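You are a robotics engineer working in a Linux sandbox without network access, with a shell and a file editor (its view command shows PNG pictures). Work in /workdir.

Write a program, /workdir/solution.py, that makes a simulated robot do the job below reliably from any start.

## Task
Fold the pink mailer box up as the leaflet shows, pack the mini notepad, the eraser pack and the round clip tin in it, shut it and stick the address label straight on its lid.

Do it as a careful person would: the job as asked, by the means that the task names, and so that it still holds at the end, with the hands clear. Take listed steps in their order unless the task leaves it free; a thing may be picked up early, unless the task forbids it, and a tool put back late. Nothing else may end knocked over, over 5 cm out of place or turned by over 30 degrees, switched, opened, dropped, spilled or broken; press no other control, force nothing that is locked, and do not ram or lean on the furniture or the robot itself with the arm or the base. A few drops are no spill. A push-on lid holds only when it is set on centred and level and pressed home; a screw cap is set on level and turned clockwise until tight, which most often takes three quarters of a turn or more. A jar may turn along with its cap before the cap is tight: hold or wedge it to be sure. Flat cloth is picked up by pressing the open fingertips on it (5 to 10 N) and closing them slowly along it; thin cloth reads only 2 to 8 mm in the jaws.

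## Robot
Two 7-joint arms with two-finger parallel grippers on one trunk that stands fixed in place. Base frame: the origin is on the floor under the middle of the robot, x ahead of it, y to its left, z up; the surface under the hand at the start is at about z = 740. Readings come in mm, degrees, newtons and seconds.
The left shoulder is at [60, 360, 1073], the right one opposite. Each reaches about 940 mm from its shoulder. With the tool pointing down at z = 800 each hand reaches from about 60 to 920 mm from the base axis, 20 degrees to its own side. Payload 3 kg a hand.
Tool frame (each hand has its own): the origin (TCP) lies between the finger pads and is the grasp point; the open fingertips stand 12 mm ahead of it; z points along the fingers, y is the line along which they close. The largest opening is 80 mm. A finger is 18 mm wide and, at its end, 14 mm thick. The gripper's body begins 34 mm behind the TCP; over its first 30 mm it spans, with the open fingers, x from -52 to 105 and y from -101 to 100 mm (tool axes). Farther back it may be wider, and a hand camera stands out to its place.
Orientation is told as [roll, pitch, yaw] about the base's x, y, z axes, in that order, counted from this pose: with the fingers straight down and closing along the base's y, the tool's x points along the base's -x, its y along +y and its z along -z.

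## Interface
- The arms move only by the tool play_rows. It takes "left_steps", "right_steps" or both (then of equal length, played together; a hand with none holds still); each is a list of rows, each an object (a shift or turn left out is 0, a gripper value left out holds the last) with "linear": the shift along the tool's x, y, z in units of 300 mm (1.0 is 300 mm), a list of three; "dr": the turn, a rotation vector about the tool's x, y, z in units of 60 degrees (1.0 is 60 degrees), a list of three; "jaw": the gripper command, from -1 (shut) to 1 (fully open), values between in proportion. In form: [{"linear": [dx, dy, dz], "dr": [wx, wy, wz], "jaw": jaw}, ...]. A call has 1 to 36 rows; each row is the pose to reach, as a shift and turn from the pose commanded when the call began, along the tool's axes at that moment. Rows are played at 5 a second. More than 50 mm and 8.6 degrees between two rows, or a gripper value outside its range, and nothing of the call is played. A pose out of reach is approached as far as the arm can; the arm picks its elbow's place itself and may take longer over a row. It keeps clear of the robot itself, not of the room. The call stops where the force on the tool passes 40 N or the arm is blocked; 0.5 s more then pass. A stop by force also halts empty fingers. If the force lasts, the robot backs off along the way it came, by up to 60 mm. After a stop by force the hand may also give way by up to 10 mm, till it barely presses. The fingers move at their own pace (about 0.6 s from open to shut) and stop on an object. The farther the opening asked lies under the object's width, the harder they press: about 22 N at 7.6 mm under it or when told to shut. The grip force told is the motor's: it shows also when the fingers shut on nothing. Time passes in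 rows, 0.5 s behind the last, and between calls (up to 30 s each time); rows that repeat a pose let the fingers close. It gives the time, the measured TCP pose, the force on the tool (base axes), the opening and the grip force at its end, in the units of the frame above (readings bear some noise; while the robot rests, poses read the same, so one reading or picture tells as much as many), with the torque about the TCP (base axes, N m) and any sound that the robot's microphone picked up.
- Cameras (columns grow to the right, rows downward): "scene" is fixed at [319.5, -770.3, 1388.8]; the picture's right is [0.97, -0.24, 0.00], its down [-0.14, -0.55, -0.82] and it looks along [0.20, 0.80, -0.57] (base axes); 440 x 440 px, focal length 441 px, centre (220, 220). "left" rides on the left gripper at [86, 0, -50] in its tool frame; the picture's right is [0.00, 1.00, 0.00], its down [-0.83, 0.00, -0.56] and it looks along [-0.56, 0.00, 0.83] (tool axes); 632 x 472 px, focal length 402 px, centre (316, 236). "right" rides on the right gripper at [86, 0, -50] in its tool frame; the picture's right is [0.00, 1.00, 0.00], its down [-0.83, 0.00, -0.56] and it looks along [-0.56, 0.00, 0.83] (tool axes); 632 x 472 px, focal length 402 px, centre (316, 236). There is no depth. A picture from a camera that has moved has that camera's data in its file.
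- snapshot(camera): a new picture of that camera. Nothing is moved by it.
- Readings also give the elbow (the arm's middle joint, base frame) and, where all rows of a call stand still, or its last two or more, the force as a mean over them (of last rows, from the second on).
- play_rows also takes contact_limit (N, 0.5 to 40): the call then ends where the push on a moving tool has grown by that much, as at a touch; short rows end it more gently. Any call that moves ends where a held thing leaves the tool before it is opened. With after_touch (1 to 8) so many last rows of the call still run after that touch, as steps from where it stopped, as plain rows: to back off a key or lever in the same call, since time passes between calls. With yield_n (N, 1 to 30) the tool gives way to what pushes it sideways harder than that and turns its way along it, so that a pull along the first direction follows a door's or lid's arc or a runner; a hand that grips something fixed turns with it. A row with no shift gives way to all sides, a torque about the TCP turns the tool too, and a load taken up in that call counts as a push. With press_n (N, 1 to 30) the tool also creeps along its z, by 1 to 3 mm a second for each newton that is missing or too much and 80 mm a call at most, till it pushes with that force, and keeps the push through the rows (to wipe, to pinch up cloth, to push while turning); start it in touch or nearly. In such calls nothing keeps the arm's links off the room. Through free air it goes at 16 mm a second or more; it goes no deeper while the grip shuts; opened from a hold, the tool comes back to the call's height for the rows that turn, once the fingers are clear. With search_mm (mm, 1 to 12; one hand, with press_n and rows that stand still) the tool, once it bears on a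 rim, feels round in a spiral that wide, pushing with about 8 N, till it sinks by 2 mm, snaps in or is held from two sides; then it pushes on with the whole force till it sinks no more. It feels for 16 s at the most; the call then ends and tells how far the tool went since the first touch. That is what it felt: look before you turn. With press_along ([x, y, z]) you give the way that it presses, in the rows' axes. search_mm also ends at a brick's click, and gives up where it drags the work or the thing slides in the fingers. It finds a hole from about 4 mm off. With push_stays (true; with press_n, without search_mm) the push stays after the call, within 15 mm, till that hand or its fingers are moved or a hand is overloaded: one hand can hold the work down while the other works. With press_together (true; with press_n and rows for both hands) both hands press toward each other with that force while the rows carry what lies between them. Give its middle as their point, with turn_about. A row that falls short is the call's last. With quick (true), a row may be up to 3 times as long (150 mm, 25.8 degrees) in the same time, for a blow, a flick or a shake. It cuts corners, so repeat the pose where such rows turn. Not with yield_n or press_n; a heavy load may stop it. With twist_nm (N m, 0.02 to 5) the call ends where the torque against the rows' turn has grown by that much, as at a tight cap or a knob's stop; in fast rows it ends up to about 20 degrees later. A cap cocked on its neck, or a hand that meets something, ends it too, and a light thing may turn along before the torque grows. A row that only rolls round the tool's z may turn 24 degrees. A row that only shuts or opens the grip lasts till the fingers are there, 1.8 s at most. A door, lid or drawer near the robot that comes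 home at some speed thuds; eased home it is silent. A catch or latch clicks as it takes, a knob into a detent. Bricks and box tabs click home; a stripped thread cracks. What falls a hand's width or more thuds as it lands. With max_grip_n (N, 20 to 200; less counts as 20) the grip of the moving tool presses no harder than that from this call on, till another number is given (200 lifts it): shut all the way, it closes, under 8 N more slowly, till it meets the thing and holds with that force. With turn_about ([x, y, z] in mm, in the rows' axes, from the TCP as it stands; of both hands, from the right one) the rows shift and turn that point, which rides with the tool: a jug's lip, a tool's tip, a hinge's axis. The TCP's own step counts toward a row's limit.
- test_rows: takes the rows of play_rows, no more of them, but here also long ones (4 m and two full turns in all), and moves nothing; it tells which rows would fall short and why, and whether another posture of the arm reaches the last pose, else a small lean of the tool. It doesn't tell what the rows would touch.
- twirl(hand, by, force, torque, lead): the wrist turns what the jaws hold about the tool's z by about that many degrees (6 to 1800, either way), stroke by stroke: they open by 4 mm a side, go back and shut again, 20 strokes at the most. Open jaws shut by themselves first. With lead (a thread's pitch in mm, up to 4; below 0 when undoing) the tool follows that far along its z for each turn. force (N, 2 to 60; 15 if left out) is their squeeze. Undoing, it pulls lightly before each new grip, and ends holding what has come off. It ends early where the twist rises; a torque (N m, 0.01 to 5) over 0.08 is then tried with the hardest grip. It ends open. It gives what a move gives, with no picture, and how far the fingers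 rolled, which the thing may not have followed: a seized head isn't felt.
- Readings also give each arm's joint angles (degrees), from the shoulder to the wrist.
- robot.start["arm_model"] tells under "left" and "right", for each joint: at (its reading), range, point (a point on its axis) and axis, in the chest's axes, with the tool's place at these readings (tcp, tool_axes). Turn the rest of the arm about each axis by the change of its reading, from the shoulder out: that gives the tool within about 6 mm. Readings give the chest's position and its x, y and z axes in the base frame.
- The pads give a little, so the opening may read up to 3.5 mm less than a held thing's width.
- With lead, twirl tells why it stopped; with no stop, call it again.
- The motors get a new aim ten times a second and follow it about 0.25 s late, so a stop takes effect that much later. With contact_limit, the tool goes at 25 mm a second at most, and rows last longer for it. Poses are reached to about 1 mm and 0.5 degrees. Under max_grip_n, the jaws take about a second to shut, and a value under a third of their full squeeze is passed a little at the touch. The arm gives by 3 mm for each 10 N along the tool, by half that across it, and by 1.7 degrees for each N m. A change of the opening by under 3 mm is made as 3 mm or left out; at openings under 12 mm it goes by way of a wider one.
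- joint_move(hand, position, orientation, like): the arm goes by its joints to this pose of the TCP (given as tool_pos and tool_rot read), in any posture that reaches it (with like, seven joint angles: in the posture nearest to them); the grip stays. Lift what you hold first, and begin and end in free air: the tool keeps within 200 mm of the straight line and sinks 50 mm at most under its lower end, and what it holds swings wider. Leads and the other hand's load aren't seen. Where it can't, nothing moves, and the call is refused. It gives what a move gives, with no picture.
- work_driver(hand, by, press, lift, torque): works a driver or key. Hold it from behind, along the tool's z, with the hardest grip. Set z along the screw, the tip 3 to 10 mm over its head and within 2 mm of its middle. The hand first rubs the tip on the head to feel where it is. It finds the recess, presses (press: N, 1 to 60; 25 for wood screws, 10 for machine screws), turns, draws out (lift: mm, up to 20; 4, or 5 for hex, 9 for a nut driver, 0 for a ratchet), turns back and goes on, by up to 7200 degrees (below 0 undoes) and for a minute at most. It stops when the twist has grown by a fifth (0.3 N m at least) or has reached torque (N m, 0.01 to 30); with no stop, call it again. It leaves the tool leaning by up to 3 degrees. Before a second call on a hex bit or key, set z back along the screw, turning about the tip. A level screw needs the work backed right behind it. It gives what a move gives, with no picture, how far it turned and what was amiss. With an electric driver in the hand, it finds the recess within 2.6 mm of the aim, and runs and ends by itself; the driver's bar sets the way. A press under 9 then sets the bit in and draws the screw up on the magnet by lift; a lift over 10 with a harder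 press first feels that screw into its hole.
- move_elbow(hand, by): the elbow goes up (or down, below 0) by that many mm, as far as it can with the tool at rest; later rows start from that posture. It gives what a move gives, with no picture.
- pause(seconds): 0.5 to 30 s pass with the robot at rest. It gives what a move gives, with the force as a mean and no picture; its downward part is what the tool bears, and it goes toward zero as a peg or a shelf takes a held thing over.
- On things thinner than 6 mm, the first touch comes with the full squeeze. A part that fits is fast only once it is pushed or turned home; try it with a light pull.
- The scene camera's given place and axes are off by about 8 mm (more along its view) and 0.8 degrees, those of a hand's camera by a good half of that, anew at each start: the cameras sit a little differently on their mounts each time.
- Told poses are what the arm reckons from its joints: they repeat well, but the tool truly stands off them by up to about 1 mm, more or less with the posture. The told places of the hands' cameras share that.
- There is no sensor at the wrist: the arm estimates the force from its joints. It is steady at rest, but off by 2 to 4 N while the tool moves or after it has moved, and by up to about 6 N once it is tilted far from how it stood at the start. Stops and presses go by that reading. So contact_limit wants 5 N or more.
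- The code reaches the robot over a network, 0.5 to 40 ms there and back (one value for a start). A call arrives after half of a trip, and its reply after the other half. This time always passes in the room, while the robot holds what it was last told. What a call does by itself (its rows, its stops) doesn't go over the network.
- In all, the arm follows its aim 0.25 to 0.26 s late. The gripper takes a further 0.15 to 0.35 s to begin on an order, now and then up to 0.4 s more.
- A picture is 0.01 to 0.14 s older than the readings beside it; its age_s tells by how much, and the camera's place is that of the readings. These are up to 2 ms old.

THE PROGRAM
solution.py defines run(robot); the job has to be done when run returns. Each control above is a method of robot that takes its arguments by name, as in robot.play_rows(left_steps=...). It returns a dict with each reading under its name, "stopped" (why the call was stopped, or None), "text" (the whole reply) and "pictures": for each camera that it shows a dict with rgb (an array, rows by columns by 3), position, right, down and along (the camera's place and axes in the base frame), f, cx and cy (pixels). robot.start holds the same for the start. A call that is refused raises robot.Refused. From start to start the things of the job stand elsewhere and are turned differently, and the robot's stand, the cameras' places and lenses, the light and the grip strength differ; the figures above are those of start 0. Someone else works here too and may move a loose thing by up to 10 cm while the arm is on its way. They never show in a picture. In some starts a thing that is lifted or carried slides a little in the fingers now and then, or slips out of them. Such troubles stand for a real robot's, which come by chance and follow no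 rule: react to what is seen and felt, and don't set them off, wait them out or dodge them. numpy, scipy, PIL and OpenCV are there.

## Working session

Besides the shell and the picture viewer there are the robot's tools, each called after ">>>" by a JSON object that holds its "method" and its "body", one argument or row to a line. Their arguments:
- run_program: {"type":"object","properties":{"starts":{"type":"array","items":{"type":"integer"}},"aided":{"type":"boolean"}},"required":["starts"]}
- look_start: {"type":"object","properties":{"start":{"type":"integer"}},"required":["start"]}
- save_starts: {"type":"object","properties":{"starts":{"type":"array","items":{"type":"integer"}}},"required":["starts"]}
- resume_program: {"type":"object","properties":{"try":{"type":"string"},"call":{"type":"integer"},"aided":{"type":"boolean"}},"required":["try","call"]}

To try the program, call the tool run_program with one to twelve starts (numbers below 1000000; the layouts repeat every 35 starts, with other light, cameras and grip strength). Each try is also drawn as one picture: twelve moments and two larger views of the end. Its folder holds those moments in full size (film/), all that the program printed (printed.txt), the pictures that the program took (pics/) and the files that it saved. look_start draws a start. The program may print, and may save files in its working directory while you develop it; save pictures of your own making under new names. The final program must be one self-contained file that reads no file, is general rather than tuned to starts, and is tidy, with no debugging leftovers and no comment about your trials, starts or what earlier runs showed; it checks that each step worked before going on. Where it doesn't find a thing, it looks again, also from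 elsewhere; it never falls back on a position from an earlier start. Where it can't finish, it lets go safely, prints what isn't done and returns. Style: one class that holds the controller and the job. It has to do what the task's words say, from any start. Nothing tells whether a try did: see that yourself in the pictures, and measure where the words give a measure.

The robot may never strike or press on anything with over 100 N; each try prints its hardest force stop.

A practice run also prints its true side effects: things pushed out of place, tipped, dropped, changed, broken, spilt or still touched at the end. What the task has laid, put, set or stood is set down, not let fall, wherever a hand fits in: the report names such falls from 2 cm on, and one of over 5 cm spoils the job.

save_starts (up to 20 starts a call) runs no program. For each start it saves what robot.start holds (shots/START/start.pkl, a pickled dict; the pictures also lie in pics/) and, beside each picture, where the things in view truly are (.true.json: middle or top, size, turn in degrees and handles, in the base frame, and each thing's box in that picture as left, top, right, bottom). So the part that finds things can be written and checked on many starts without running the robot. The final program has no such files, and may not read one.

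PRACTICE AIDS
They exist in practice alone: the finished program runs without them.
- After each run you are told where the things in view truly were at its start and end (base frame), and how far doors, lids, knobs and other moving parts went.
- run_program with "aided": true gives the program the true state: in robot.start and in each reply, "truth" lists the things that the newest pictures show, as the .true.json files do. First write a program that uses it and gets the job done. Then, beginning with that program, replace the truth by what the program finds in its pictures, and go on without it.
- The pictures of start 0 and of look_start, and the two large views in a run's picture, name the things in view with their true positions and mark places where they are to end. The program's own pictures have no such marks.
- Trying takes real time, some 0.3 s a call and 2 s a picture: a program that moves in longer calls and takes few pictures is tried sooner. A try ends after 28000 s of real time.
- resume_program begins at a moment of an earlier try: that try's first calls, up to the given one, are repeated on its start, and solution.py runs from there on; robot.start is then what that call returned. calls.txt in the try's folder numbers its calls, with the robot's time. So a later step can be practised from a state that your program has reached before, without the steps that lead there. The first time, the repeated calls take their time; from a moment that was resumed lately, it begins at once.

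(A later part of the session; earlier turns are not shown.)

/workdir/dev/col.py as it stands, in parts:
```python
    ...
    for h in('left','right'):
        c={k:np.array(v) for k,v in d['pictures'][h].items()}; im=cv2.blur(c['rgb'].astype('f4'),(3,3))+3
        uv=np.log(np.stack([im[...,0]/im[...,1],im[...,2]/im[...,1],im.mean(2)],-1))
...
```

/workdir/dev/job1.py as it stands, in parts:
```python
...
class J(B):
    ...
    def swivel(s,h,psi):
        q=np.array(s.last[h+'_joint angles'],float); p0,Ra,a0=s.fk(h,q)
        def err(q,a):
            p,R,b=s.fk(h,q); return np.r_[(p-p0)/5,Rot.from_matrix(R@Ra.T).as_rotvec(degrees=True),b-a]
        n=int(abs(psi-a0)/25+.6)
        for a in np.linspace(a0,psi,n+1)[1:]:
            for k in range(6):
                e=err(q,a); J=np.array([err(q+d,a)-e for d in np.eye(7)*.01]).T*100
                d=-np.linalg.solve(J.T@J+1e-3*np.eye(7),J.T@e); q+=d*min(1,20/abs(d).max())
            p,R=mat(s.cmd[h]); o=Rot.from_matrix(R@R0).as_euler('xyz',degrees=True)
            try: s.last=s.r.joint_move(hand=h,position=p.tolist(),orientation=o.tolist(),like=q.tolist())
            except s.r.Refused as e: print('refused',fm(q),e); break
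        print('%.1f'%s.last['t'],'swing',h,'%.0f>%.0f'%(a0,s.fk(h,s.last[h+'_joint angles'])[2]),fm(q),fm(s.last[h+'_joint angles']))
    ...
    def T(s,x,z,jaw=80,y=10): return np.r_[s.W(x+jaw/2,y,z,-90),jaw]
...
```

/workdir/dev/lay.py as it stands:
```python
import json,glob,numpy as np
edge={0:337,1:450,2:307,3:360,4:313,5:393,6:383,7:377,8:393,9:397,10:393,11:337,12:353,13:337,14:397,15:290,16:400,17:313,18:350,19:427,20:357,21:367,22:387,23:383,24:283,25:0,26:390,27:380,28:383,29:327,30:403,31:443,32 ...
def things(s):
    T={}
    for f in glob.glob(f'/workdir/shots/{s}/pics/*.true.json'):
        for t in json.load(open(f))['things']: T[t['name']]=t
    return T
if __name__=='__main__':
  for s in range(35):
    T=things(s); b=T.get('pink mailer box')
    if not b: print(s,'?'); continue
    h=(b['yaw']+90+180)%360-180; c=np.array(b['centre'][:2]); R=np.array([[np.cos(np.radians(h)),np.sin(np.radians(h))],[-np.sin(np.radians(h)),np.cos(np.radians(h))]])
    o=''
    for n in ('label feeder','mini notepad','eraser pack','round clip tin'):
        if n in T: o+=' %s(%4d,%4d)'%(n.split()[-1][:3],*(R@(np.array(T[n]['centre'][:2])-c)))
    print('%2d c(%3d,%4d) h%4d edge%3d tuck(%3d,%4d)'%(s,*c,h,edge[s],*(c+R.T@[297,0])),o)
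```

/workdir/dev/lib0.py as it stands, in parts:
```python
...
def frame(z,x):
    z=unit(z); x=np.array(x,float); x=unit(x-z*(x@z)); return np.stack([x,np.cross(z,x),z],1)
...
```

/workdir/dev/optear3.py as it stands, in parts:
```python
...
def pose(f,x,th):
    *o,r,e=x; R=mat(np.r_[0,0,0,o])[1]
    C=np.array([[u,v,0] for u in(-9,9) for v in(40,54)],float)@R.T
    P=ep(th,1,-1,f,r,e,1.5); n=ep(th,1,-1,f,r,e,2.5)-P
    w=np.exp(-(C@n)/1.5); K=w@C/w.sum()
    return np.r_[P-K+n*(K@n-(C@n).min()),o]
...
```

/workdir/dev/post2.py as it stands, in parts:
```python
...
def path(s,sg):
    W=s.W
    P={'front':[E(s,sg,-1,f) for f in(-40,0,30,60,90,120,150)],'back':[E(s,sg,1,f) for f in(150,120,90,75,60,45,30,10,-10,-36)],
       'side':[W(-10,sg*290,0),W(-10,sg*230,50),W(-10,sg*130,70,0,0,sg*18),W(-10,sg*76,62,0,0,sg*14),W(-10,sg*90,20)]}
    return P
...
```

```bash
mkdir -p /workdir/src; cd /workdir; cat > src/0head.py <<'E'
"""Folds a mailer box from its flat blank, packs three things in it, shuts it and labels it.

Lengths are in mm, angles in degrees, forces in N.

Box frame: origin on the table under the middle of the box's floor, x towards the lid, y to the left.
Hand pose: (x, y, z, yaw, lean_x, lean_y[, opening]); x, y, z is the point between the fingertips, and
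the lean tells by how much and which way the wrist stands off the vertical above that point.
A side is +1 (left) or -1 (right).
"""
import cv2
import numpy as np
from scipy import ndimage
from scipy.spatial.transform import Rotation

TABLE = 740.0
HAND = {1: "left", -1: "right"}
FINGERS_DOWN = np.diag([-1.0, 1.0, -1.0])

# Colours as (log red/green, log blue/green), relative to the table's wood.
COLOURS = {"wood": (0.0, 0.0), "card": (0.13, 0.40), "grey": (-0.19, 0.35), "violet": (0.05, 0.85),
           "notepad": (0.0, -0.55), "eraser pack": (-0.62, 0.11), "tin": (-0.58, 0.60)}
THINGS = {"notepad": (72.0, 50.0), "eraser pack": (62.0, 42.0), "tin": (49.0, 49.0)}


def sin(angle):
    return np.sin(np.radians(angle))


def cos(angle):
    return np.cos(np.radians(angle))


def wrap(angle, period=360.0):
    return (angle + period / 2) % period - period / 2


def unit(angle):
    return np.stack([cos(angle), sin(angle)], -1)


def turn(axis, angle):
    """Rotation matrix about a unit axis."""
    k = np.array([[0, -axis[2], axis[1]], [axis[2], 0, -axis[0]], [-axis[1], axis[0], 0]], float)
    return np.eye(3) + sin(angle) * k + (1 - cos(angle)) * k @ k


def rz(angle):
    return turn((0, 0, 1), angle)


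def rotation(vector):
    angle = np.linalg.norm(vector)
    return turn(np.asarray(vector) / angle, angle) if angle > 1e-9 else np.eye(3)


def place(pose, points):
    """Points of a frame lying at (x, y, heading) on the table, in the base frame."""
    return np.asarray(points, float) @ rz(pose[2])[:2, :2].T + pose[:2]


def rectangle(x0, x1, y0, y1):
    return [(x0, y0), (x1, y0), (x1, y1), (x0, y1)]


def along_outline(corners, step):
    """Evenly spread points on a closed outline, and the direction of the outline at each."""
    corners = np.asarray(corners, float)
    points, directions = [], []
    for a, b in zip(corners, np.roll(corners, -1, 0)):
        length = np.linalg.norm(b - a)
        count = max(1, int(round(length / step)))
        points += [a + (b - a) * (k + 0.5) / count for k in range(count)]
        directions += [(b - a) / length] * count
    return np.array(points), np.array(directions)


def blank_panels():
    """name: (parent, point on the crease, direction away from the parent, outline in the flat blank)."""
    panels = {
        "floor": (None, None, None, rectangle(-56.4, 56.4, -93.2, 93.2)),
        "front": ("floor", (-56.5, 0), (-1, 0), [(-56.5, -90), (-56.5, 90), (-125.3, 90), (-125.3, 11),
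                                                 (-116, 5), (-116, -5), (-125.3, -11), (-125.3, -90)]),
        "back": ("floor", (56.4, 0), (1, 0), rectangle(56.4, 125.4, -90, 90)),
        "lid": ("back", (125.4, 0), (1, 0), rectangle(125.4, 234.9, -82, 82)),
        "tuck": ("lid", (234.9, 0), (1, 0), [(234.9, -77), (280, -77), (292, -70), (297, -58),
                                             (297, 58), (292, 70), (280, 77), (234.9, 77)])}
    ear = np.array([(59.5, 90), (123.5, 90), (121.7, 117.5), (107.5, 142.5), (63, 142.5), (59.5, 139)])
    wing = np.array([(128, 82), (228, 82), (207, 142), (174, 142), (152, 133), (137, 114)])
    for side, name in HAND.items():
        for part, parent, crease, outline in (
                ("back ear", "back", 90, ear), ("front ear", "front", 90, ear * (-1, 1)),
                ("wall", "floor", 93.2, rectangle(-58, 58, 93.2, 162.3)),
                ("ridge", name + " wall", 162.3, rectangle(-55, 55, 162.3, 169.1)),
                ("inner wall", name + " ridge", 169.1, [(-54, 169.1), (54, 169.1), (51, 236), (-51, 236)]),
                ("wing", "lid", 82, wing)):
            panels[f"{name} {part}"] = (parent, (0, side * crease), (0, side), np.array(outline) * (1, side))
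    return {name: (*panel[:3], np.array(panel[3], float)) for name, panel in panels.items()}


PANELS = blank_panels()


class MailerJob:
    """The controller of both arms, what the cameras tell about the table, and the steps of the job."""

    def __init__(self, robot):
        self.robot = robot
        self.reading = robot.start
        self.arm_model = robot.start["arm_model"]
        self.aim = {}
        self.box = np.zeros(3)
        self.folds = dict.fromkeys(list(PANELS)[1:], 0.0)
        self.camera_error = {name: np.zeros(6) for name in HAND.values()}
        self.wood = {}
        self.things = {}
        self.label = None
        self.edges = None
        self.clutter = None

E
cat > src/2vision.py <<'E'
    # ------------------------------------------------------------------ pictures

    def view(self, picture, name):
        """A picture with its pixels sorted by colour, and a map of how pink they are."""
        rgb = cv2.GaussianBlur(np.asarray(picture["rgb"], np.float32), (0, 0), 0.8) + 3
        chroma = cv2.blur(rgb, (3, 3))
        chroma = np.log(chroma[..., ::2] / chroma[..., 1:2])
        if name not in self.wood:
            wood = np.array([0.2, -0.4])
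            for radius in (0.2, 0.12, 0.08):
                wood = np.median(chroma[np.linalg.norm(chroma - wood, axis=2) < radius], 0)
            self.wood[name] = wood
        chroma -= self.wood[name]
        distance = np.stack([np.linalg.norm(chroma - colour, axis=2) for colour in COLOURS.values()])
        red, blue = np.exp(-self.wood[name] - COLOURS["grey"])
        pink = (rgb[..., 0] * red + 0.55 * rgb[..., 2] * blue - 1.55 * rgb[..., 1]) / 0.37
        return {"name": name, "position": np.array(picture["position"], float), "f": picture["f"],
                "axes": np.array([picture[axis] for axis in ("right", "down", "along")], float),
                "centre": np.array([picture["cx"], picture["cy"]]) - 0.5, "light": rgb[..., 1],
                "colour": distance.argmin(0), "pink": pink}

    def snap(self, side):
        name = HAND[side]
        return self.view(self.robot.snapshot(camera=name)["pictures"][name], name)

    @staticmethod
    def pixels_of(view, colour):
        return view["colour"] == list(COLOURS).index(colour)

    def camera(self, view):
        error = self.camera_error[view["name"]]
        return view["position"] + error[:3] @ view["axes"], rotation(error[3:]) @ view["axes"]

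    def project(self, view, points):
        position, axes = self.camera(view)
        local = (points - position) @ axes.T
        return view["centre"] + view["f"] * local[..., :2] / np.maximum(local[..., 2:], 1.0)

    def on_plane(self, view, pixels, height):
        """Where the rays through these pixels meet the level plane at a height over the table."""
        position, axes = self.camera(view)
        rays = np.c_[(pixels - view["centre"]) / view["f"], np.ones(len(pixels))] @ axes
        return (position + rays * (TABLE + height - position[2]) / np.minimum(rays[:, 2:], -0.05))[:, :2]

    @staticmethod
    def sample(image, pixels, outside=0.0):
        at = np.clip(pixels, -9, 9999).astype(np.float32).reshape(-1, pixels.shape[-2], 2)
        values = cv2.remap(image.astype(np.float32), at, None, cv2.INTER_LINEAR, borderValue=outside)
        return values.reshape(pixels.shape[:-1])

    def votes(self, views, colours, points):
        """For each point, in how many views it shows one of the colours."""
        return sum(self.sample(sum(self.pixels_of(view, colour) for colour in colours),
                               self.project(view, points)) for view in views)

    # ------------------------------------------------------------------ measuring the box

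    def panel_frames(self):
        """For each panel the turn and shift that take its points from the flat blank to the base frame."""
        frames = {"floor": (rz(self.box[2]), np.r_[self.box[:2], TABLE])}
        for name, (parent, point, out, _) in list(PANELS.items())[1:]:
            fold, crease = turn((out[1], -out[0], 0), self.folds[name]), np.r_[point, 1.5]
            matrix, shift = frames[parent]
            frames[name] = matrix @ fold, matrix @ (crease - fold @ crease) + shift
        return [np.array(part) for part in zip(*frames.values())]

    def match_outline(self, view, reach):
        """Pairs points of the box's expected outline with the pink edge found within reach (pixels) of them.

        Returns panel numbers, points in the blank, outward normals and found pixels, and the number of
        outline points that lie in the picture."""
        position = self.camera(view)[0]
        covered = np.zeros(view["pink"].shape, np.uint8)
        parts = []
        for number, (matrix, shift, panel) in enumerate(zip(*self.panel_frames(), PANELS.values())):
            face = 3.0 * (matrix[:, 2] @ (position - shift) > 1.5)
            corners = np.c_[panel[3], np.full(len(panel[3]), face)] @ matrix.T + shift
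            if ((corners - position) @ view["axes"][2]).min() < 15:
                continue
            cv2.fillPoly(covered, [np.round(self.project(view, corners) * 8).astype(np.int32)], 1, shift=3)
            points, directions = along_outline(panel[3], 6.0)
            points = np.c_[points, np.full(len(points), face)]
            pixels = self.project(view, points @ matrix.T + shift)
            ahead = self.project(view, points @ matrix.T + shift + directions @ matrix.T[:2]) - pixels
            normals = ahead[:, ::-1] * (1, -1) / np.maximum(np.linalg.norm(ahead, axis=1, keepdims=True), 1e-6)
            parts.append((np.full(len(points), number), points, normals, pixels))
        numbers, points, normals, pixels = (np.concatenate(part) for part in zip(*parts))
        near = self.sample(covered, pixels[:, None] + np.array([-5, -2.5, 2.5, 5])[:, None] * normals[:, None], 0.5)
        normals *= np.sign(near[:, :2].sum(1) - near[:, 2:].sum(1))[:, None]
        keep = abs(near[:, :2].sum(1) - near[:, 2:].sum(1)) > 1.9
        numbers, points, normals, pixels = numbers[keep], points[keep], normals[keep], pixels[keep]
        if not keep.any():
            return numbers, points, normals, pixels, 0

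        steps = np.arange(-reach - 4, reach + 4.1, 0.5)
        line = pixels[:, None] + steps[:, None] * normals[:, None]
        pink, light = self.sample(view["pink"], line, np.nan), self.sample(view["light"], line, 1.0)
        inner, outer = pink[:, :-16] + pink[:, 3:-13], pink[:, 16:] + pink[:, 13:-3]
        scale = light[:, :-16] + light[:, 3:-13]
        drop = (pink[:, 6:-10] - pink[:, 10:-6]) / scale * (1 - 0.5 * (steps[8:-8] / reach) ** 2)
        drop = np.where((inner > 0.55 * scale) & (outer < 0.4 * inner), drop, -1.0)
        best, rows = drop.argmax(1), np.arange(len(drop))
        found = drop[rows, best] > 0
        window = best[:, None] + np.arange(2, 15)
        level = (2 * pink[rows[:, None], window] - outer[rows, best, None]) \
            / np.maximum(inner - outer, 1e-3)[rows, best, None]
        offset = steps[best + 2] - 0.25 + 0.5 * np.clip(level, 0, 1).sum(1)
        found &= np.isfinite(offset)
        target = pixels + offset[:, None] * normals
        return numbers[found], points[found], normals[found], target[found], len(found)

    def fit_box(self, views, loose, reaches=(20, 10, 5, 3), calibrate=False):
        """Moves the box's model onto the views. loose: how unsure each crease's angle is beforehand.

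        Returns the share of the outline that was found where the model has it, and how unsure the
        place and each loose crease remain."""
        names = list(loose)
        cameras = list(self.camera_error) if calibrate else []
        spread = np.r_[40, 40, 15, [loose[name] for name in names], ([5.0] * 3 + [0.5] * 3) * len(cameras)]
        prior = np.r_[self.box, [self.folds[name] for name in names], np.zeros(6 * len(cameras))]
        values = prior.copy()

        def misfit(values):
            self.box = values[:3].copy()
            self.folds.update(zip(names, values[3:]))
            self.camera_error.update(zip(cameras, values[3 + len(names):].reshape(-1, 6).copy()))
            matrices, shifts = self.panel_frames()
            return np.concatenate([
                ((self.project(view, np.einsum("nij,nj->ni", matrices[numbers], points) + shifts[numbers])
                  - target) * normals).sum(1) for view, (numbers, points, normals, target, _) in zip(views, matches)])

        for reach in reaches:
            matches = [self.match_outline(view, reach) for view in views]
            for _ in range(3):
                error = misfit(values)
                slopes = np.array([misfit(values + step) - error for step in np.eye(len(values)) * 0.01]).T * 100
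                weight = 1 / (1 + (error / (0.3 * reach)) ** 2) ** 2 / 9
                normal = slopes.T @ (slopes * weight[:, None]) + np.diag(spread ** -2.0)
                values = values - np.linalg.solve(normal, slopes.T @ (weight * error) + (values - prior) / spread ** 2)
            error = misfit(values)
        unsure = np.sqrt(np.diag(np.linalg.inv(normal)))
        share = (abs(error) < 2.5).sum() / max(sum(match[4] for match in matches), 1)
        return share, {"place": np.linalg.norm(unsure[:3] * (1, 1, 2)), **dict(zip(names, unsure[3:]))}

E
cat > dev/vis.py <<'E'
import sys,glob,json,re,cv2,numpy as np,pickle
sys.path.insert(0,'/workdir/dev'); np.set_printoptions(precision=1,suppress=True,linewidth=200)
from lay import things
src=''.join(open(f).read() for f in sorted(glob.glob('/workdir/src/[0-8]*.py')))
exec(compile(src,'src','exec'),globals())
class FakeRobot:
    start=pickle.load(open('/workdir/shots/0/start.pkl','rb'))
def pic(p):
    d=json.load(open(p[:-4]+'.json')); d['rgb']=cv2.imread(p)[:,:,::-1].copy(); return d
def load(j,files):
    V=[]
    for f in files:
        d=pic(f); v=j.view(d,f.split('_')[-1][:-4]); v['rgb']=d['rgb']; V.append(v)
    return V
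def files(run): return sorted(f for f in glob.glob(f'/workdir/runs/{run}/pics/*.png') if re.search(r'\d_(left|right).png',f))
def truebox(s):
    t=things(s)['pink mailer box']; return np.array([*t['centre'][:2],wrap(t['yaw']+90)])
def draw(j,v,reach=4):
    im=v['rgb'][:,:,::-1].copy()
    for M,t,p in zip(*j.panel_frames(),PANELS.values()):
        c=np.c_[p[3],np.full(len(p[3]),1.5)]@M.T+t; cv2.polylines(im,[np.round(j.project(v,c)*8).astype('i4')],True,(255,255,0),1,cv2.LINE_AA,3)
    for q in j.match_outline(v,reach)[3]: cv2.circle(im,tuple(np.round(q).astype(int).tolist()),1,(0,255,255),-1)
    return im
E
cat > dev/t2.py <<'E'
from vis import *
import time
acc=[];IM=[]
for s in (0,25,19,24,20,32):
    j=MailerJob(FakeRobot); V=load(j,files(f'075_start{s}')); j.box=truebox(s)+[4,-3,1]; t=time.time()
    print(s,j.fit_box(V,{},calibrate=True),j.box-truebox(s),*j.camera_error.values(),'%.1f'%(time.time()-t))
    u,w=np.meshgrid(np.arange(-140,310,1/3),np.arange(250,-20,-1/3))
    for sg in(1,-1):
      P=np.dstack([place(j.box,np.dstack([u,sg*w])),np.full(u.shape,743.)])
      for v in V:
        px=j.project(v,P); a=j.sample(v['pink'],px,np.nan)/j.sample(v['light'],px,1); a[px[...,1]>350]=np.nan; IM.append(a.astype('f2'))
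m=np.nanmedian(np.array(IM),0).astype('f4'); np.save('view/blank.npy',m)
c=max(cv2.findContours((m>.5*np.median(m[600:700,400:500])).astype('u1'),0,1)[0],key=len)
p=cv2.approxPolyDP(c,1.6,True)[:,0]/3; print([(round(x-140,1),round(250-y,1)) for x,y in p.tolist()])
cv2.imwrite('view/a.png',np.clip(m*180+30,0,255))
E
cd dev; python t2.py 2>&1 | grep -v Warn; mv view/* ../view/ 2>/dev/null
```

```text
0 (np.float64(0.888671875), {'place': np.float64(0.2779022302629101)}) [-0.4 -0.4 -0.2] [-1.5 -1.2 -3.2 -0.2  0.1  0.3] [ 4.3  0.   0.3  0.4  0.1 -0. ] 1.4
25 (np.float64(0.894666069027342), {'place': np.float64(0.2880232613649035)}) [-0.2  1.7 -0. ] [-2.  -0.9  3.5  0.2  0.5 -0.6] [ 0.4  0.8  3.2 -0.2 -0.3 -0.4] 1.5
19 (np.float64(0.8927738927738927), {'place': np.float64(0.2630260662675104)}) [ 0.4 -0.3 -0.3] [-0.7 -1.9  7.5 -0.6 -0.2  0.3] [-0.4 -1.8  7.3  0.3  0.2  0.3] 1.7
24 (np.float64(0.910140562248996), {'place': np.float64(0.3058048085603289)}) [-0.8  0.5  0.3] [ 3.5 -2.9 -0.1 -0.2 -0.1  0.2] [ 1.4 -1.3  3.7 -0.1  0.4  0.1] 1.6
20 (np.float64(0.8923366243535495), {'place': np.float64(0.30415134368270436)}) [0.9 0.4 0.4] [-4.5  1.4 16.8  0.2 -0.3  0.2] [-0.3  1.  -1.8 -0.1 -0.3  0.3] 1.8
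32 (np.float64(0.9022038567493113), {'place': np.float64(0.2563825629969115)}) [ 0.   0.4 -0.3] [-1.4 -1.   6.   0.1  0.2 -0.2] [-0.8 -1.9  2.9  0.3  0.1 -0. ] 1.8
Traceback (most recent call last):
  File "/workdir/dev/t2.py", line 12, in <module>
    m=np.nanmedian(np.array(IM),0).astype('f4'); np.save('view/blank.npy',m)
                                                 ~~~~~~~^^^^^^^^^^^^^^^^^^^^
FileNotFoundError: [Errno 2] No such file or directory: 'view/blank.npy'
```

```bash
cd /workdir; PYTHONPATH=dev python dev/t2.py 2>&1 | tail -1; python - <<'E'
import sys; sys.path.insert(0,'dev')
from vis import *
im=cv2.cvtColor(cv2.imread('view/a.png',0),8)
for p in PANELS.values(): cv2.polylines(im,[np.round((p[3]*[1,-1]+[140,250])*3*8).astype('i4')],True,(0,0,255),1,cv2.LINE_AA,3)
cv2.imwrite('view/a.png',im)
E
```

```text
ModuleNotFoundError: No module named 'cv2'
```

View /workdir/view/a.png

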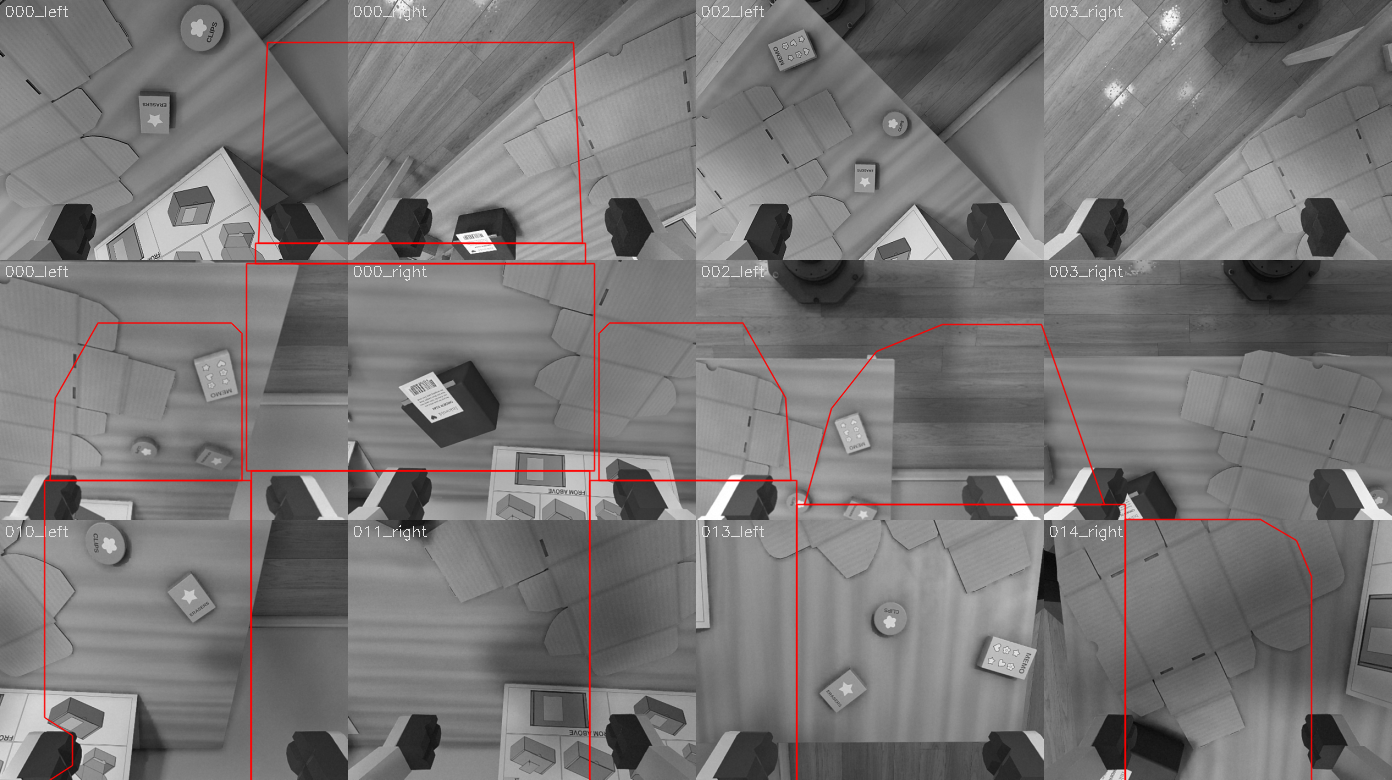

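```bash
cd /workdir; cat >> dev/t2.py <<'E'
im=cv2.cvtColor(cv2.imread('view/a.png',0),8)
for p in PANELS.values(): cv2.polylines(im,[np.round((p[3]*[1,-1]+[140,250])*3*8).astype('i4')],True,(0,0,255),1,cv2.LINE_AA,3)
cv2.imwrite('view/a.png',im)
E
python dev/t2.py 2>&1 | tail -1
```

```text
[(-121.7, 117.7), (-123.7, 93.3), (-126.0, 87.0), (-126.0, 15.7), (-125.0, 11.0), (-120.3, 8.7), (-116.7, 5.0), (-115.3, 1.7), (-115.3, -1.7), (-116.7, -5.0), (-119.0, -7.7), (-125.0, -11.0), (-126.0, -19.7), (297.7, -19.7), (298.0, 52.0), (296.3, 63.7), (292.7, 69.7), (288.0, 73.7), (281.0, 77.0), (275.0, 78.0), (239.0, 78.0), (237.0, 78.7), (234.0, 83.0), (228.7, 84.3), (226.7, 87.7), (208.7, 138.7), (206.3, 141.7), (204.0, 142.3), (175.7, 142.3), (172.3, 141.3), (158.0, 131.0), (144.7, 118.7), (135.0, 106.0), (131.7, 100.0), (128.3, 90.3), (127.0, 89.7), (125.3, 90.7), (123.3, 94.7), (122.3, 112.0), (121.0, 119.0), (108.0, 141.3), (104.7, 142.7), (64.7, 142.7), (60.7, 140.7), (59.0, 141.3), (58.0, 161.3), (54.0, 165.7), (51.0, 234.3), (48.7, 236.0), (41.7, 236.3), (38.0, 238.7), (33.7, 239.0), (21.0, 238.7), (17.3, 236.3), (-15.7, 236.0), (-21.3, 238.7), (-34.0, 239.0), (-38.3, 238.7), (-42.0, 236.3), (-50.3, 235.3), (-51.3, 233.0), (-54.0, 167.0), (-55.0, 164.3), (-58.0, 161.7), (-58.3, 145.3), (-59.3, 141.3), (-60.3, 140.7), (-64.3, 142.7), (-103.7, 143.0), (-107.0, 142.3), (-111.0, 137.3)]
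```

View /workdir/view/a.png

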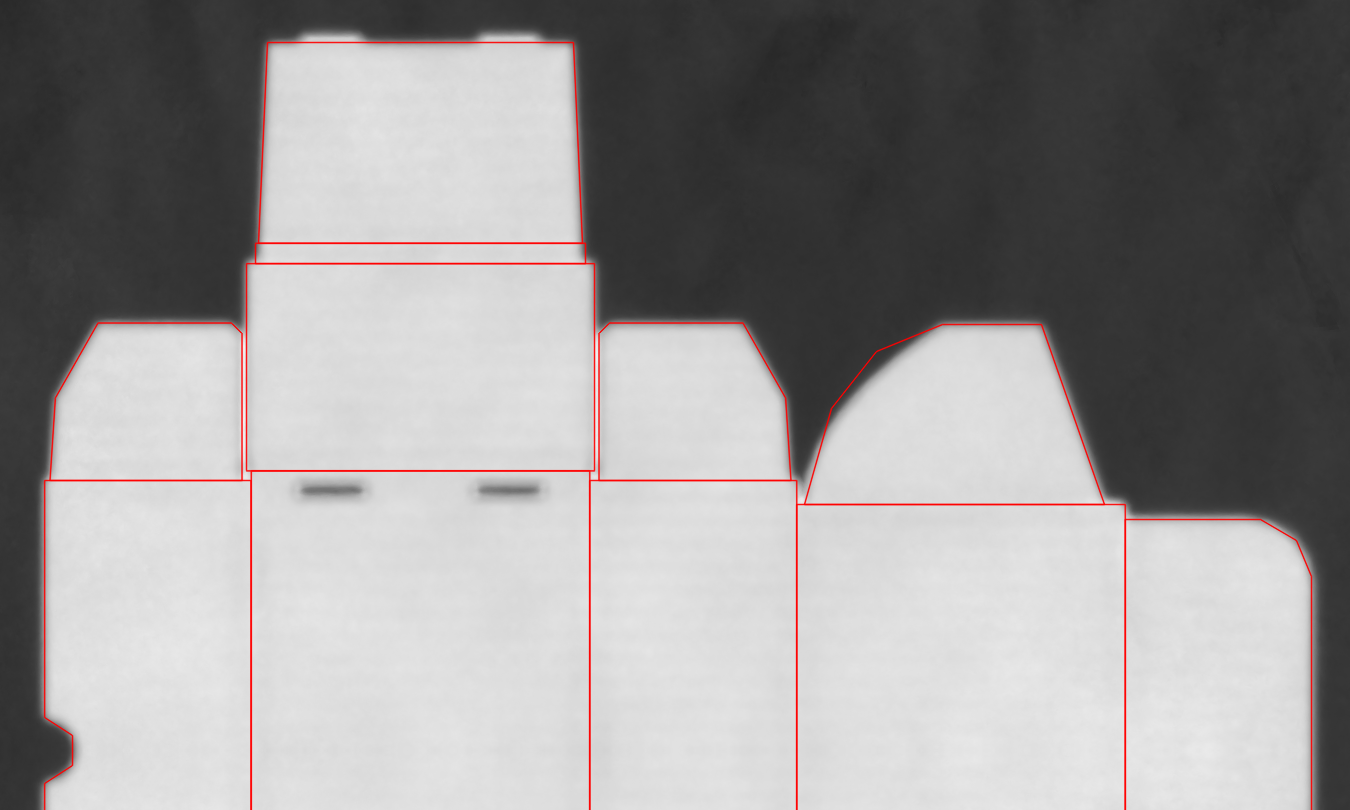

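```bash
cd /workdir; python - <<'E'
s=open('src/0head.py').read()
a=s.index('        "front": ("floor"'); b=s.index('    for side, name in HAND.items():')
s=s[:a]+'''        "front": ("floor", (-56.5, 0), (-1, 0), mirrored([(-56.5, 90), (-125.7, 90), (-125.7, 11), (-119, 7.7),
                                                          (-115.4, 3)])),
        "back": ("floor", (56.4, 0), (1, 0), rectangle(56.4, 125.4, -90, 90)),
        "lid": ("back", (125.4, 0), (1, 0), rectangle(125.4, 234.9, -83, 83)),
        "tuck": ("lid", (234.9, 0), (1, 0), mirrored([(234.9, 78), (279, 78), (291, 72), (297.6, 59)]))}
    ear = np.array([(59.5, 90), (123.7, 90), (121.7, 118), (107.5, 142.7), (63, 142.7), (59.5, 139)])
    wing = [(127, 83), (228.5, 83), (207.5, 142.3), (174, 142.3), (158, 131), (144.7, 118.7), (135, 106), (129, 93)]
    inner = [(-54, 169.1), (54, 169.1), (51, 236), (41, 236), (38.5, 239), (20.5, 239), (18, 236),
             (-18, 236), (-20.5, 239), (-38.5, 239), (-41, 236), (-51, 236)]
'''+s[b:]
s=s.replace('[(-54, 169.1), (54, 169.1), (51, 236), (-51, 236)]),','inner),').replace('("wing", "lid", 82, wing)','("wing", "lid", 83, wing)')
s=s.replace('''def along_outline''','''def mirrored(half):
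    return half + [(x, -y) for x, y in half[::-1]]


def along_outline''').replace('''        count = max(1, int(round(length / step)))
''','''        count = int(round(length / step))
''').replace('''        points += [a + (b - a) * (k + 0.5) / count for k in range(count)]''','''        points += [a + (b - a) * (k + 0.5) / count for k in range(count)]''')
open('src/0head.py','w').write(s)
E
cat > dev/t3.py <<'E'
from vis import *
from scipy.optimize import least_squares
for s in (0,25,19,24,20,32):
    j=MailerJob(FakeRobot); V=load(j,files(f'075_start{s}')); j.box=truebox(s)+[4,-3,1]
    sh,_=j.fit_box(V,{},calibrate=True); print(s,'%.2f'%sh,j.box-truebox(s),*j.camera_error.values())
    M=[j.match_outline(v,3) for v in V]
    for mode in (0,1,2,3):
      def res(x):
        j.box=x[:3]; R=[]; ma,sf=j.panel_frames()
        for v,(n,p,nr,t,_) in zip(V,M):
            e=x[3:12] if v['name']=='left' else x[12:21]; j.camera_error[v['name']]=e[:6]
            d=(j.project(v,np.einsum('nij,nj->ni',ma[n],p)+sf[n])-v['centre'])/v['f']
            d=d*(1+e[6]/100*(mode>=2)+e[7]/100*(mode>=3)*(d**2).sum(1,keepdims=True))*v['f']+v['centre']
            R.append(((d-t)*nr).sum(1)+e[8]*(mode>=1))
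        return np.r_[np.concatenate(R),x[3:]*.02]
      r=least_squares(res,np.r_[truebox(s),np.zeros(18)],loss='cauchy',f_scale=1.); print('   ',mode,'%.2f'%np.median(abs(r.fun)),r.x[:3]-truebox(s),r.x[3:12],r.x[12:])
E
python dev/t3.py
```

```text
0 0.94 [-0.5 -0.2 -0.2] [-0.8 -1.5 -3.4 -0.2  0.2  0.3] [ 3.9  0.3 -0.3  0.4  0.1 -0.1]
    0 0.33 [-0.5 -0.3 -0.2] [-0.9 -1.5 -3.5 -0.2  0.2  0.3 -0.   0.   0. ] [ 4.3 -0.2 -0.4  0.5  0.1 -0.1  0.   0.   0. ]
    1 0.28 [-0.4 -0.1 -0.2] [-1.3 -1.3 -3.  -0.2  0.1  0.3 -0.  -0.  -0.4] [ 4.6 -0.4 -0.1  0.5  0.1 -0.1  0.   0.  -0.1]
    2 0.25 [-0.4 -0.2 -0.2] [-1.1 -1.8 -5.8 -0.1  0.2  0.3  0.7  0.  -0.4] [ 4.  -1.2 -5.3  0.6  0.  -0.1  1.5 -0.  -0.2]
    3 0.25 [-0.4 -0.2 -0.2] [-1.1 -1.8 -5.8 -0.1  0.2  0.3  0.8 -0.  -0.4] [ 4.1 -1.2 -5.1  0.6  0.1 -0.1  1.5 -0.1 -0.2]
25 0.93 [-0.1  1.6 -0.1] [-1.   0.3  2.5  0.1  0.6 -0.6] [ 0.3  0.8  2.4 -0.2 -0.3 -0.4]
    0 0.45 [-0.   1.5 -0.1] [-1.1 -0.2  2.4  0.2  0.6 -0.6 -0.  -0.   0. ] [ 0.6  1.4  2.4 -0.3 -0.3 -0.4  0.   0.   0. ]
    1 0.43 [-0.1  1.7 -0. ] [-2.6 -0.9  3.3  0.2  0.5 -0.6  0.  -0.  -0.7] [ 0.7  1.5  2.9 -0.3 -0.3 -0.4  0.   0.  -0.2]
    2 0.41 [-0.1  1.6 -0. ] [-2.3 -2.1 -4.2  0.4  0.5 -0.7  2.   0.  -0.7] [ 0.5  0.5 -3.4 -0.1 -0.3 -0.3  1.7  0.  -0.2]
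    3 0.41 [-0.1  1.6 -0. ] [-2.  -1.9 -4.   0.4  0.6 -0.6  1.9  0.3 -0.7] [ 0.4  0.7 -3.2 -0.1 -0.3 -0.3  1.5  0.3 -0.2]
19 0.94 [ 0.5 -0.4 -0.3] [-0.8 -2.   7.2 -0.5 -0.3  0.3] [-0.9 -1.7  6.6  0.3  0.1  0.3]
    0 0.23 [ 0.5 -0.4 -0.3] [-0.9 -2.   7.2 -0.6 -0.3  0.3  0.   0.   0. ] [-0.6 -2.3  6.6  0.3  0.2  0.3  0.   0.   0. ]
    1 0.21 [ 0.4 -0.3 -0.3] [-0.9 -1.8  7.3 -0.6 -0.3  0.3 -0.   0.  -0.2] [-0.3 -2.6  6.9  0.4  0.2  0.3  0.   0.  -0.2]
    2 0.21 [ 0.4 -0.4 -0.3] [-1.1 -2.2  5.7 -0.5 -0.3  0.3  0.4 -0.  -0.1] [-0.6 -3.4  3.6  0.5  0.2  0.3  1.  -0.  -0.2]
    3 0.21 [ 0.4 -0.4 -0.3] [-1.1 -2.2  5.7 -0.5 -0.3  0.3  0.4  0.  -0.1] [-0.5 -3.4  3.7  0.5  0.2  0.3  1.  -0.1 -0.2]
24 0.94 [-1.2  0.2  0.4] [ 4.3 -2.2 -0.8 -0.3 -0.   0.1] [ 1.3 -0.9  3.1 -0.2  0.4  0.2]
    0 0.38 [-1.   0.4  0.4] [ 4.6 -2.2 -0.7 -0.3 -0.   0.1 -0.  -0.  -0. ] [ 1.2 -1.2  3.2 -0.1  0.4  0.2  0.   0.   0. ]
    1 0.37 [-0.8  0.6  0.4] [ 3.8 -2.4  0.  -0.3 -0.1  0.1  0.  -0.  -0.4] [ 1.4 -1.7  3.7 -0.1  0.4  0.1  0.   0.  -0.2]
    2 0.35 [-0.6  0.5  0.5] [ 3.9 -2.6 -1.1 -0.2 -0.1  0.2  0.3  0.  -0.4] [-0.  -2.8 -6.1  0.1  0.2  0.2  2.7  0.  -0.4]
    3 0.35 [-0.6  0.5  0.5] [ 4.  -2.5 -1.2 -0.2 -0.1  0.2  0.3  0.1 -0.4] [-0.  -2.8 -6.1  0.1  0.2  0.2  2.7 -0.  -0.4]
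20 0.95 [0.7 0.3 0.3] [-4.3  1.  16.8  0.3 -0.3  0.2] [ 0.   0.8 -2.7 -0.1 -0.2  0.2]
    0 0.25 [0.7 0.3 0.3] [-4.6  0.9 16.9  0.3 -0.3  0.2 -0.  -0.  -0. ] [-0.1  0.8 -2.7 -0.1 -0.2  0.2  0.   0.   0. ]
    1 0.25 [0.7 0.3 0.3] [-4.5  0.7 16.9  0.3 -0.3  0.2  0.   0.   0.1] [-0.1  0.8 -2.8 -0.1 -0.2  0.2  0.   0.   0. ]
    2 0.24 [0.7 0.2 0.3] [-4.6  1.3 19.6  0.2 -0.3  0.2 -0.7 -0.   0.2] [-0.2  0.7 -3.2 -0.1 -0.2  0.2  0.1  0.   0. ]
    3 0.24 [0.7 0.2 0.3] [-4.7  1.4 20.4  0.2 -0.3  0.2 -0.8 -0.3  0.2] [-0.1  0.6 -3.1 -0.  -0.2  0.2  0.1 -0.2  0. ]
32 0.96 [ 0.   0.5 -0.3] [-1.3 -1.3  5.5  0.2  0.2 -0.2] [-1.2 -1.8  2.1  0.3  0.1 -0.1]
    0 0.21 [ 0.1  0.5 -0.3] [-1.3 -1.4  5.5  0.2  0.2 -0.2 -0.   0.   0. ] [-1.2 -2.   2.1  0.3  0.1 -0.   0.   0.   0. ]
    1 0.20 [ 0.1  0.5 -0.3] [-1.3 -1.5  5.3  0.2  0.2 -0.2  0.   0.   0.1] [-1.3 -2.   1.9  0.3  0.1 -0.1  0.   0.   0.1]
    2 0.21 [ 0.1  0.5 -0.3] [-1.2 -1.4  5.9  0.2  0.2 -0.2 -0.1  0.   0.1] [-1.2 -1.5  4.3  0.2  0.1 -0.1 -0.7  0.   0.2]
    3 0.21 [ 0.1  0.5 -0.3] [-1.1 -1.3  6.   0.2  0.2 -0.2 -0.2  0.2  0.1] [-1.2 -1.6  4.3  0.2  0.1 -0.1 -0.6 -0.1  0.2]
```

```bash
cd /workdir; sed -i 's/(\[5.0\] \* 3 + \[0.5\] \* 3) \* len(cameras)/[4, 4, 9, 0.5, 0.5, 0.5] * len(cameras)/' src/2vision.py; cat >> src/2vision.py <<'E'
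    def search_box(self, views, shifts, turns):
        """Puts the box's model where, of these shifts and turns, it best covers what is pink."""
        inside = []
        for matrix, shift, panel in zip(*self.panel_frames(), PANELS.values()):
            middle = panel[3].mean(0)
            points = middle + 0.8 * (along_outline(panel[3], 45.0)[0].reshape(-1, 2) - middle)
            inside += list(np.c_[points, np.full(len(points), 1.5)] @ matrix.T + shift)
        inside = np.array(inside) - np.r_[self.box[:2], 0]
        moves = np.array([(self.box[0] + x, self.box[1] + y, 0) for x in shifts for y in shifts])
        marks = [self.pixels_of(view, "card") - 1.0 * self.pixels_of(view, "wood") for view in views]
        scores = np.array([sum(self.sample(mark, self.project(view, inside @ rz(angle).T + moves[:, None])).sum(1)
                               for view, mark in zip(views, marks)) for angle in turns])
        angle, move = np.unravel_index(scores.argmax(), scores.shape)
        self.box = np.r_[moves[move, :2], wrap(self.box[2] + turns[angle])]

    # ------------------------------------------------------------------ measuring the rest of the table

    def patches(self, view, mask, height, area):
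        """Outlines, on a level plane, of the whole patches of a mask that have about this area."""
        mask = cv2.morphologyEx(mask.astype(np.uint8), cv2.MORPH_OPEN, np.ones((3, 3), np.uint8))
        mask = cv2.morphologyEx(mask, cv2.MORPH_CLOSE, np.ones((5, 5), np.uint8))
        for contour in cv2.findContours(mask, cv2.RETR_EXTERNAL, cv2.CHAIN_APPROX_SIMPLE)[0]:
            pixels = cv2.convexHull(contour)[:, 0]
            if len(pixels) > 3 and pixels.min() > 0 and (pixels.max(0) < np.array(mask.shape[::-1]) - 1).all():
                outline = self.on_plane(view, pixels, height).astype(np.float32)
                if 0.75 < cv2.contourArea(outline) / area < 1.7:
                    yield outline

    def find_thing(self, name, views):
        """The pose (x, y, direction of the long side) of a thing that lies flat, or None."""
        size = np.array(THINGS[name])
        found = []
        for view in views:
            position = self.camera(view)[0]
            area = size.prod() * (np.pi / 4 if name == "tin" else 1)
            for outline in self.patches(view, self.pixels_of(view, name), 16, area):
                middle, sides, angle = cv2.minAreaRect(outline)
                near_side = (position[:2] - middle) * 16 / (position[2] - TABLE)
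                if name == "tin":
                    angles = [np.degrees(np.arctan2(near_side[1], near_side[0]))]
                else:
                    angles = [angle, angle + 90]
                for angle in angles:
                    axes = unit(np.array([angle, angle + 90]))
                    low, high, seen = (outline @ axes.T).min(0), (outline @ axes.T).max(0), axes @ near_side
                    excess = high - low - size
                    misfit = abs(excess - np.clip(excess, 0, abs(seen))).max()
                    if misfit < 6:
                        middle = ((low + high) / 2 - np.clip(seen / 3, -1, 1) * excess / 2) @ axes
                        found.append((misfit + np.linalg.norm(position - [*middle, TABLE]) / 100, *middle, angle))
        return np.array(min(found)[1:]) if found else None

    def find_label(self, views, height=75.0):
        """The pose of the label; on the feeder its heading points from the free end into the feeder."""
        found = []
        for view in views:
            bright = np.percentile(view["light"][self.pixels_of(view, "wood") | self.pixels_of(view, "card")], 60)
            paper = ~self.pixels_of(view, "wood") & (abs(view["pink"]) < 0.3 * view["light"])
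            for gain in (1.1, 1.35):
                for outline in self.patches(view, paper & (view["light"] > gain * bright), height, 64 * 80):
                    middle, sides, angle = cv2.minAreaRect(outline)
                    angle += 90 * (sides[1] > sides[0])
                    misfit = abs(np.sort(sides) - (64, 80)).max()
                    ends = np.array([place(np.r_[middle, angle + flip], rectangle(55, 85, -35, 35)) for flip in (0, 180)])
                    light = self.sample(view["light"], self.project(view, np.insert(ends, 2, TABLE + height, 2)), 255)
                    if misfit < 7:
                        distance = np.linalg.norm(self.camera(view)[0] - [*middle, TABLE + height])
                        found.append((misfit + distance / 100, *middle, wrap(angle + 180 * light.mean(1).argmin())))
        return np.array(min(found)[1:]) if found else None

    def map_table(self, views):
        """Finds the table's front and left edges, and how far each place is from anything tall."""
        cells = np.insert(np.moveaxis(np.mgrid[0:1200:5, -800:800:5], 0, -1).astype(float), 2, TABLE, 2)
        wood = self.votes(views, ["wood"], cells)
        bare = ndimage.binary_opening(wood > 0.6, iterations=2)
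        taken = np.zeros(bare.shape, np.uint8)
        outlines = [place(self.box, panel[3]) for panel in PANELS.values()]
        outlines += [place(pose, rectangle(-45, 45, -35, 35)) for pose in self.things.values()]
        for outline in outlines:
            cv2.fillPoly(taken, [np.round((outline[:, ::-1] + (800, 0)) / 5).astype(np.int32)], 1)
        taken = ndimage.binary_dilation(taken, iterations=3)
        parts = ndimage.label(bare | taken)[0]
        top = parts == parts[int(self.box[0] / 5), int(self.box[1] / 5 + 160)]

        table = top & ~taken & (wood > 0.5 * self.votes(views, ["wood", "grey"], cells))
        floor = ~top & (self.votes(views, ["grey"], cells) > 0.6)
        rim = cells[table & ndimage.binary_dilation(floor, iterations=2)][:, :2]

        def edge(angle):
            depths = rim @ unit(angle)
            counts = np.histogram(depths, np.arange(-1000, 1000, 3))[0]
            counts = np.convolve(counts, np.ones(3), "same")
            counts[np.arange(-1000, 997, 3) > np.percentile(cells[table][:, :2] @ unit(angle), 5)] = 0
            return counts.max(), -1003 + 3 * counts.argmax()

        angle = max(np.arange(-60, 60.1, 0.5), key=lambda angle: edge(angle)[0] + edge(angle - 90)[0])
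        self.edges = [(angle - flip, edge(angle - flip)[1]) for flip in (0, 90)]
        self.clutter = 5 * ndimage.distance_transform_edt(
            ndimage.binary_closing(top | (self.inland(cells[..., :2]) < 12), iterations=2, border_value=1)) - 3

    def inland(self, points):
        """How far points lie inside the table's front and left edges."""
        return np.minimum(*[points @ unit(angle) - depth for angle, depth in self.edges])

    def room(self, points):
        """How far points are from the tall things on the table."""
        cells = np.moveaxis((points[..., :2] + (0, 800)) / 5, -1, 0)
        return ndimage.map_coordinates(self.clutter, cells, order=1, mode="nearest")

E
cat > dev/t4.py <<'E'
from vis import *
import time
from lay import edge
NM={'notepad':'mini notepad','eraser pack':'eraser pack','tin':'round clip tin'}
def setup(s,run='075'):
    j=MailerJob(FakeRobot); V=load(j,files(f'{run}_start{s}')[:12]); j.box=np.array([560.,-30,0])
    j.search_box(V,np.arange(-260,261,20),np.arange(0,360,10)); j.search_box(V,np.arange(-18,19,6),np.arange(-9,10,3))
    sh=j.fit_box(V,{},calibrate=True)[0]
    j.things={n:j.find_thing(n,V) for n in THINGS}; j.label=j.find_label(V); j.map_table(V); return j,V,sh
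if __name__=='__main__':
  ims=[]
  for s in (0,25,19,24,20,32):
    t=time.time(); j,V,sh=setup(s); T=things(s)
    tr=lambda n:np.r_[T[n]['centre'][:2],T[n]['yaw']+90]
    print(s,'%.2f'%sh,wrap(j.box-truebox(s)),*[wrap(j.things[n]-tr(m),180) for n,m in NM.items()],wrap(j.label-tr('address label')),np.array(j.edges).ravel(),edge[s],'%.1f'%(time.time()-t))
    ims.append(np.clip(j.clutter[::-1,::-1]*3+40*(j.clutter[::-1,::-1]>0),0,255)*(1-.5*(j.inland(np.moveaxis(np.mgrid[0:1200:5,-800:800:5],0,-1))[::-1,::-1]<0)))
  cv2.imwrite('view/a.png',np.vstack([np.hstack(ims[:3]),np.hstack(ims[3:])]))
E
python dev/t4.py
```

```text
0 0.94 [-0.5 -0.3 -0.2] [-1.1 -0.4  0.4] [-0.9 -0.4  0.4] [ 0.5 -0.9 46.6] [ 1.4 -0.1 -0.1] [   0.5  344.   -89.5 -394. ] 337 6.3
25 0.93 [-0.1  1.6 -0.1] [ 0.7  0.2 -0.3] [ 3.  -0.6 -0.3] [  1.1   0.8 -40.8] [-1.3  0.2 -1.1] [ 44.5 245.  -45.5  95. ] 0 6.8
19 0.94 [ 0.5 -0.4 -0.3] [ 1.7 -1.2  0.5] [-1.6 -1.  -0.2] [ -2.7  -0.4 -80.7] [ 1.2 -1.2 -0.1] [   0.  443.  -90. -298.] 427 5.8
24 0.94 [-1.2  0.1  0.4] [-1.5  0.7 -2.1] [-0.9 -0.3  0.4] [-1.9  0.8 47.5] [-0.2  1.   0.3] [   0.  293.  -90. -403.] 283 6.0Traceback (most recent call last):
  File "/workdir/dev/t4.py", line 15, in <module>
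    print(s,'%.2f'%sh,wrap(j.box-truebox(s)),*[wrap(j.things[n]-tr(m),180) for n,m in NM.items()],wrap(j.label-tr('address label')),np.array(j.edges).ravel(),edge[s],'%.1f'%(time.time()-t))
                                                                                                       ~~~~~~~^~~~~~~~~~~~~~~~~~~~
TypeError: unsupported operand type(s) for -: 'NoneType' and 'float'
```

View /workdir/view/a.png

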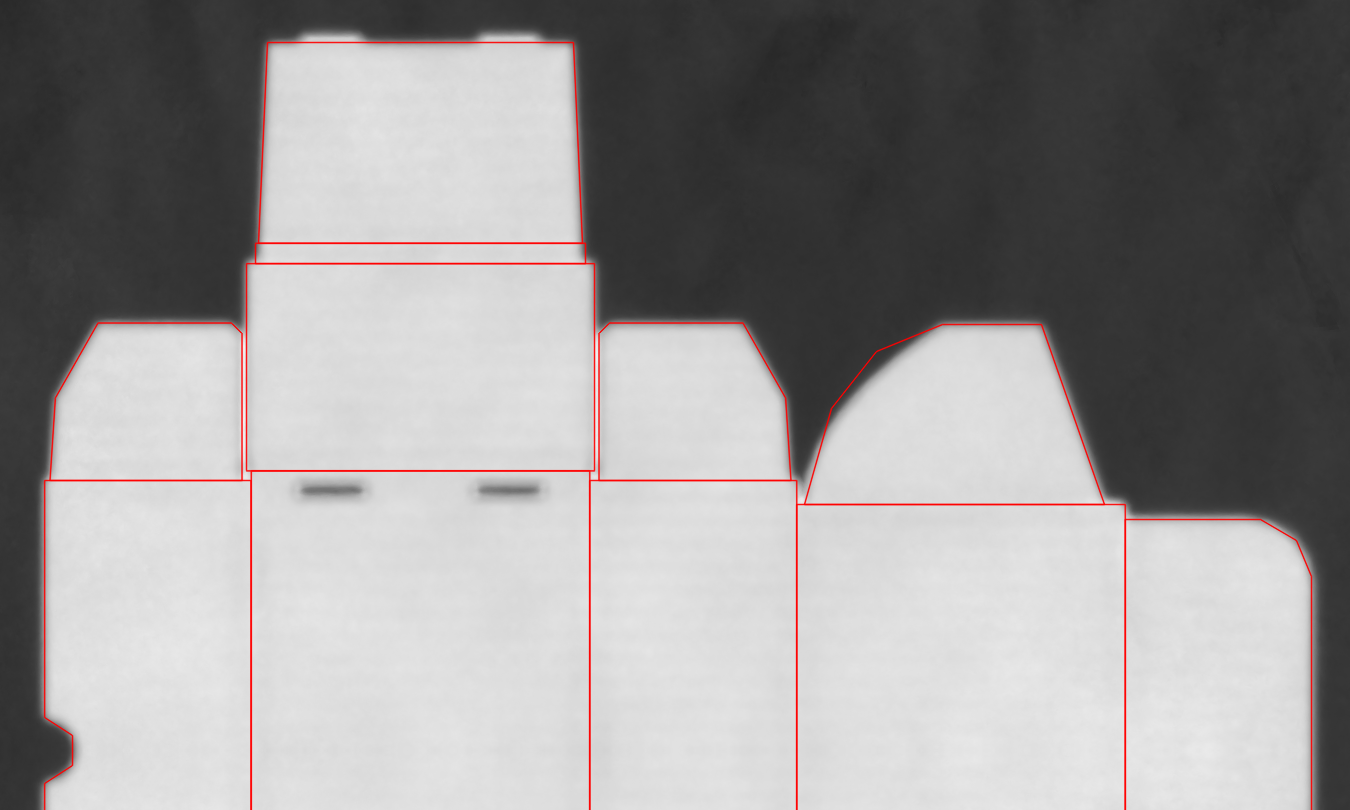

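```bash
cd /workdir; python - <<'E'
import sys; sys.path.insert(0,'dev')
from t4 import *
j,V,sh=setup(20); ims=[]
for v in V:
    if v['name']!='right': continue
    bright=np.percentile(v["light"][j.pixels_of(v,"wood")|j.pixels_of(v,"card")],60)
    paper=~j.pixels_of(v,"wood")&(abs(v["pink"])<0.3*v["light"])
    im=v['rgb'][:,:,::-1].copy(); im[paper&(v['light']>1.1*bright)]=(255,0,0); im[paper&(v['light']>1.35*bright)]=(255,255,0)
    cv2.polylines(im,[j.project(v,np.array([[x,d,740.] for x,d in ((j.edges[0][1],-900),(j.edges[0][1],300))])).astype('i4')],False,(0,0,255)) if len(ims) in(1,5) else 0
    ims.append(cv2.resize(im,None,fx=.6,fy=.6))
cv2.imwrite('view/a.png',np.vstack([np.hstack(ims[:3]),np.hstack(ims[3:6])])); print(j.edges)
E
```

```text
[(np.float64(0.0), np.int64(347)), (np.float64(-90.0), np.int64(-352))]
```

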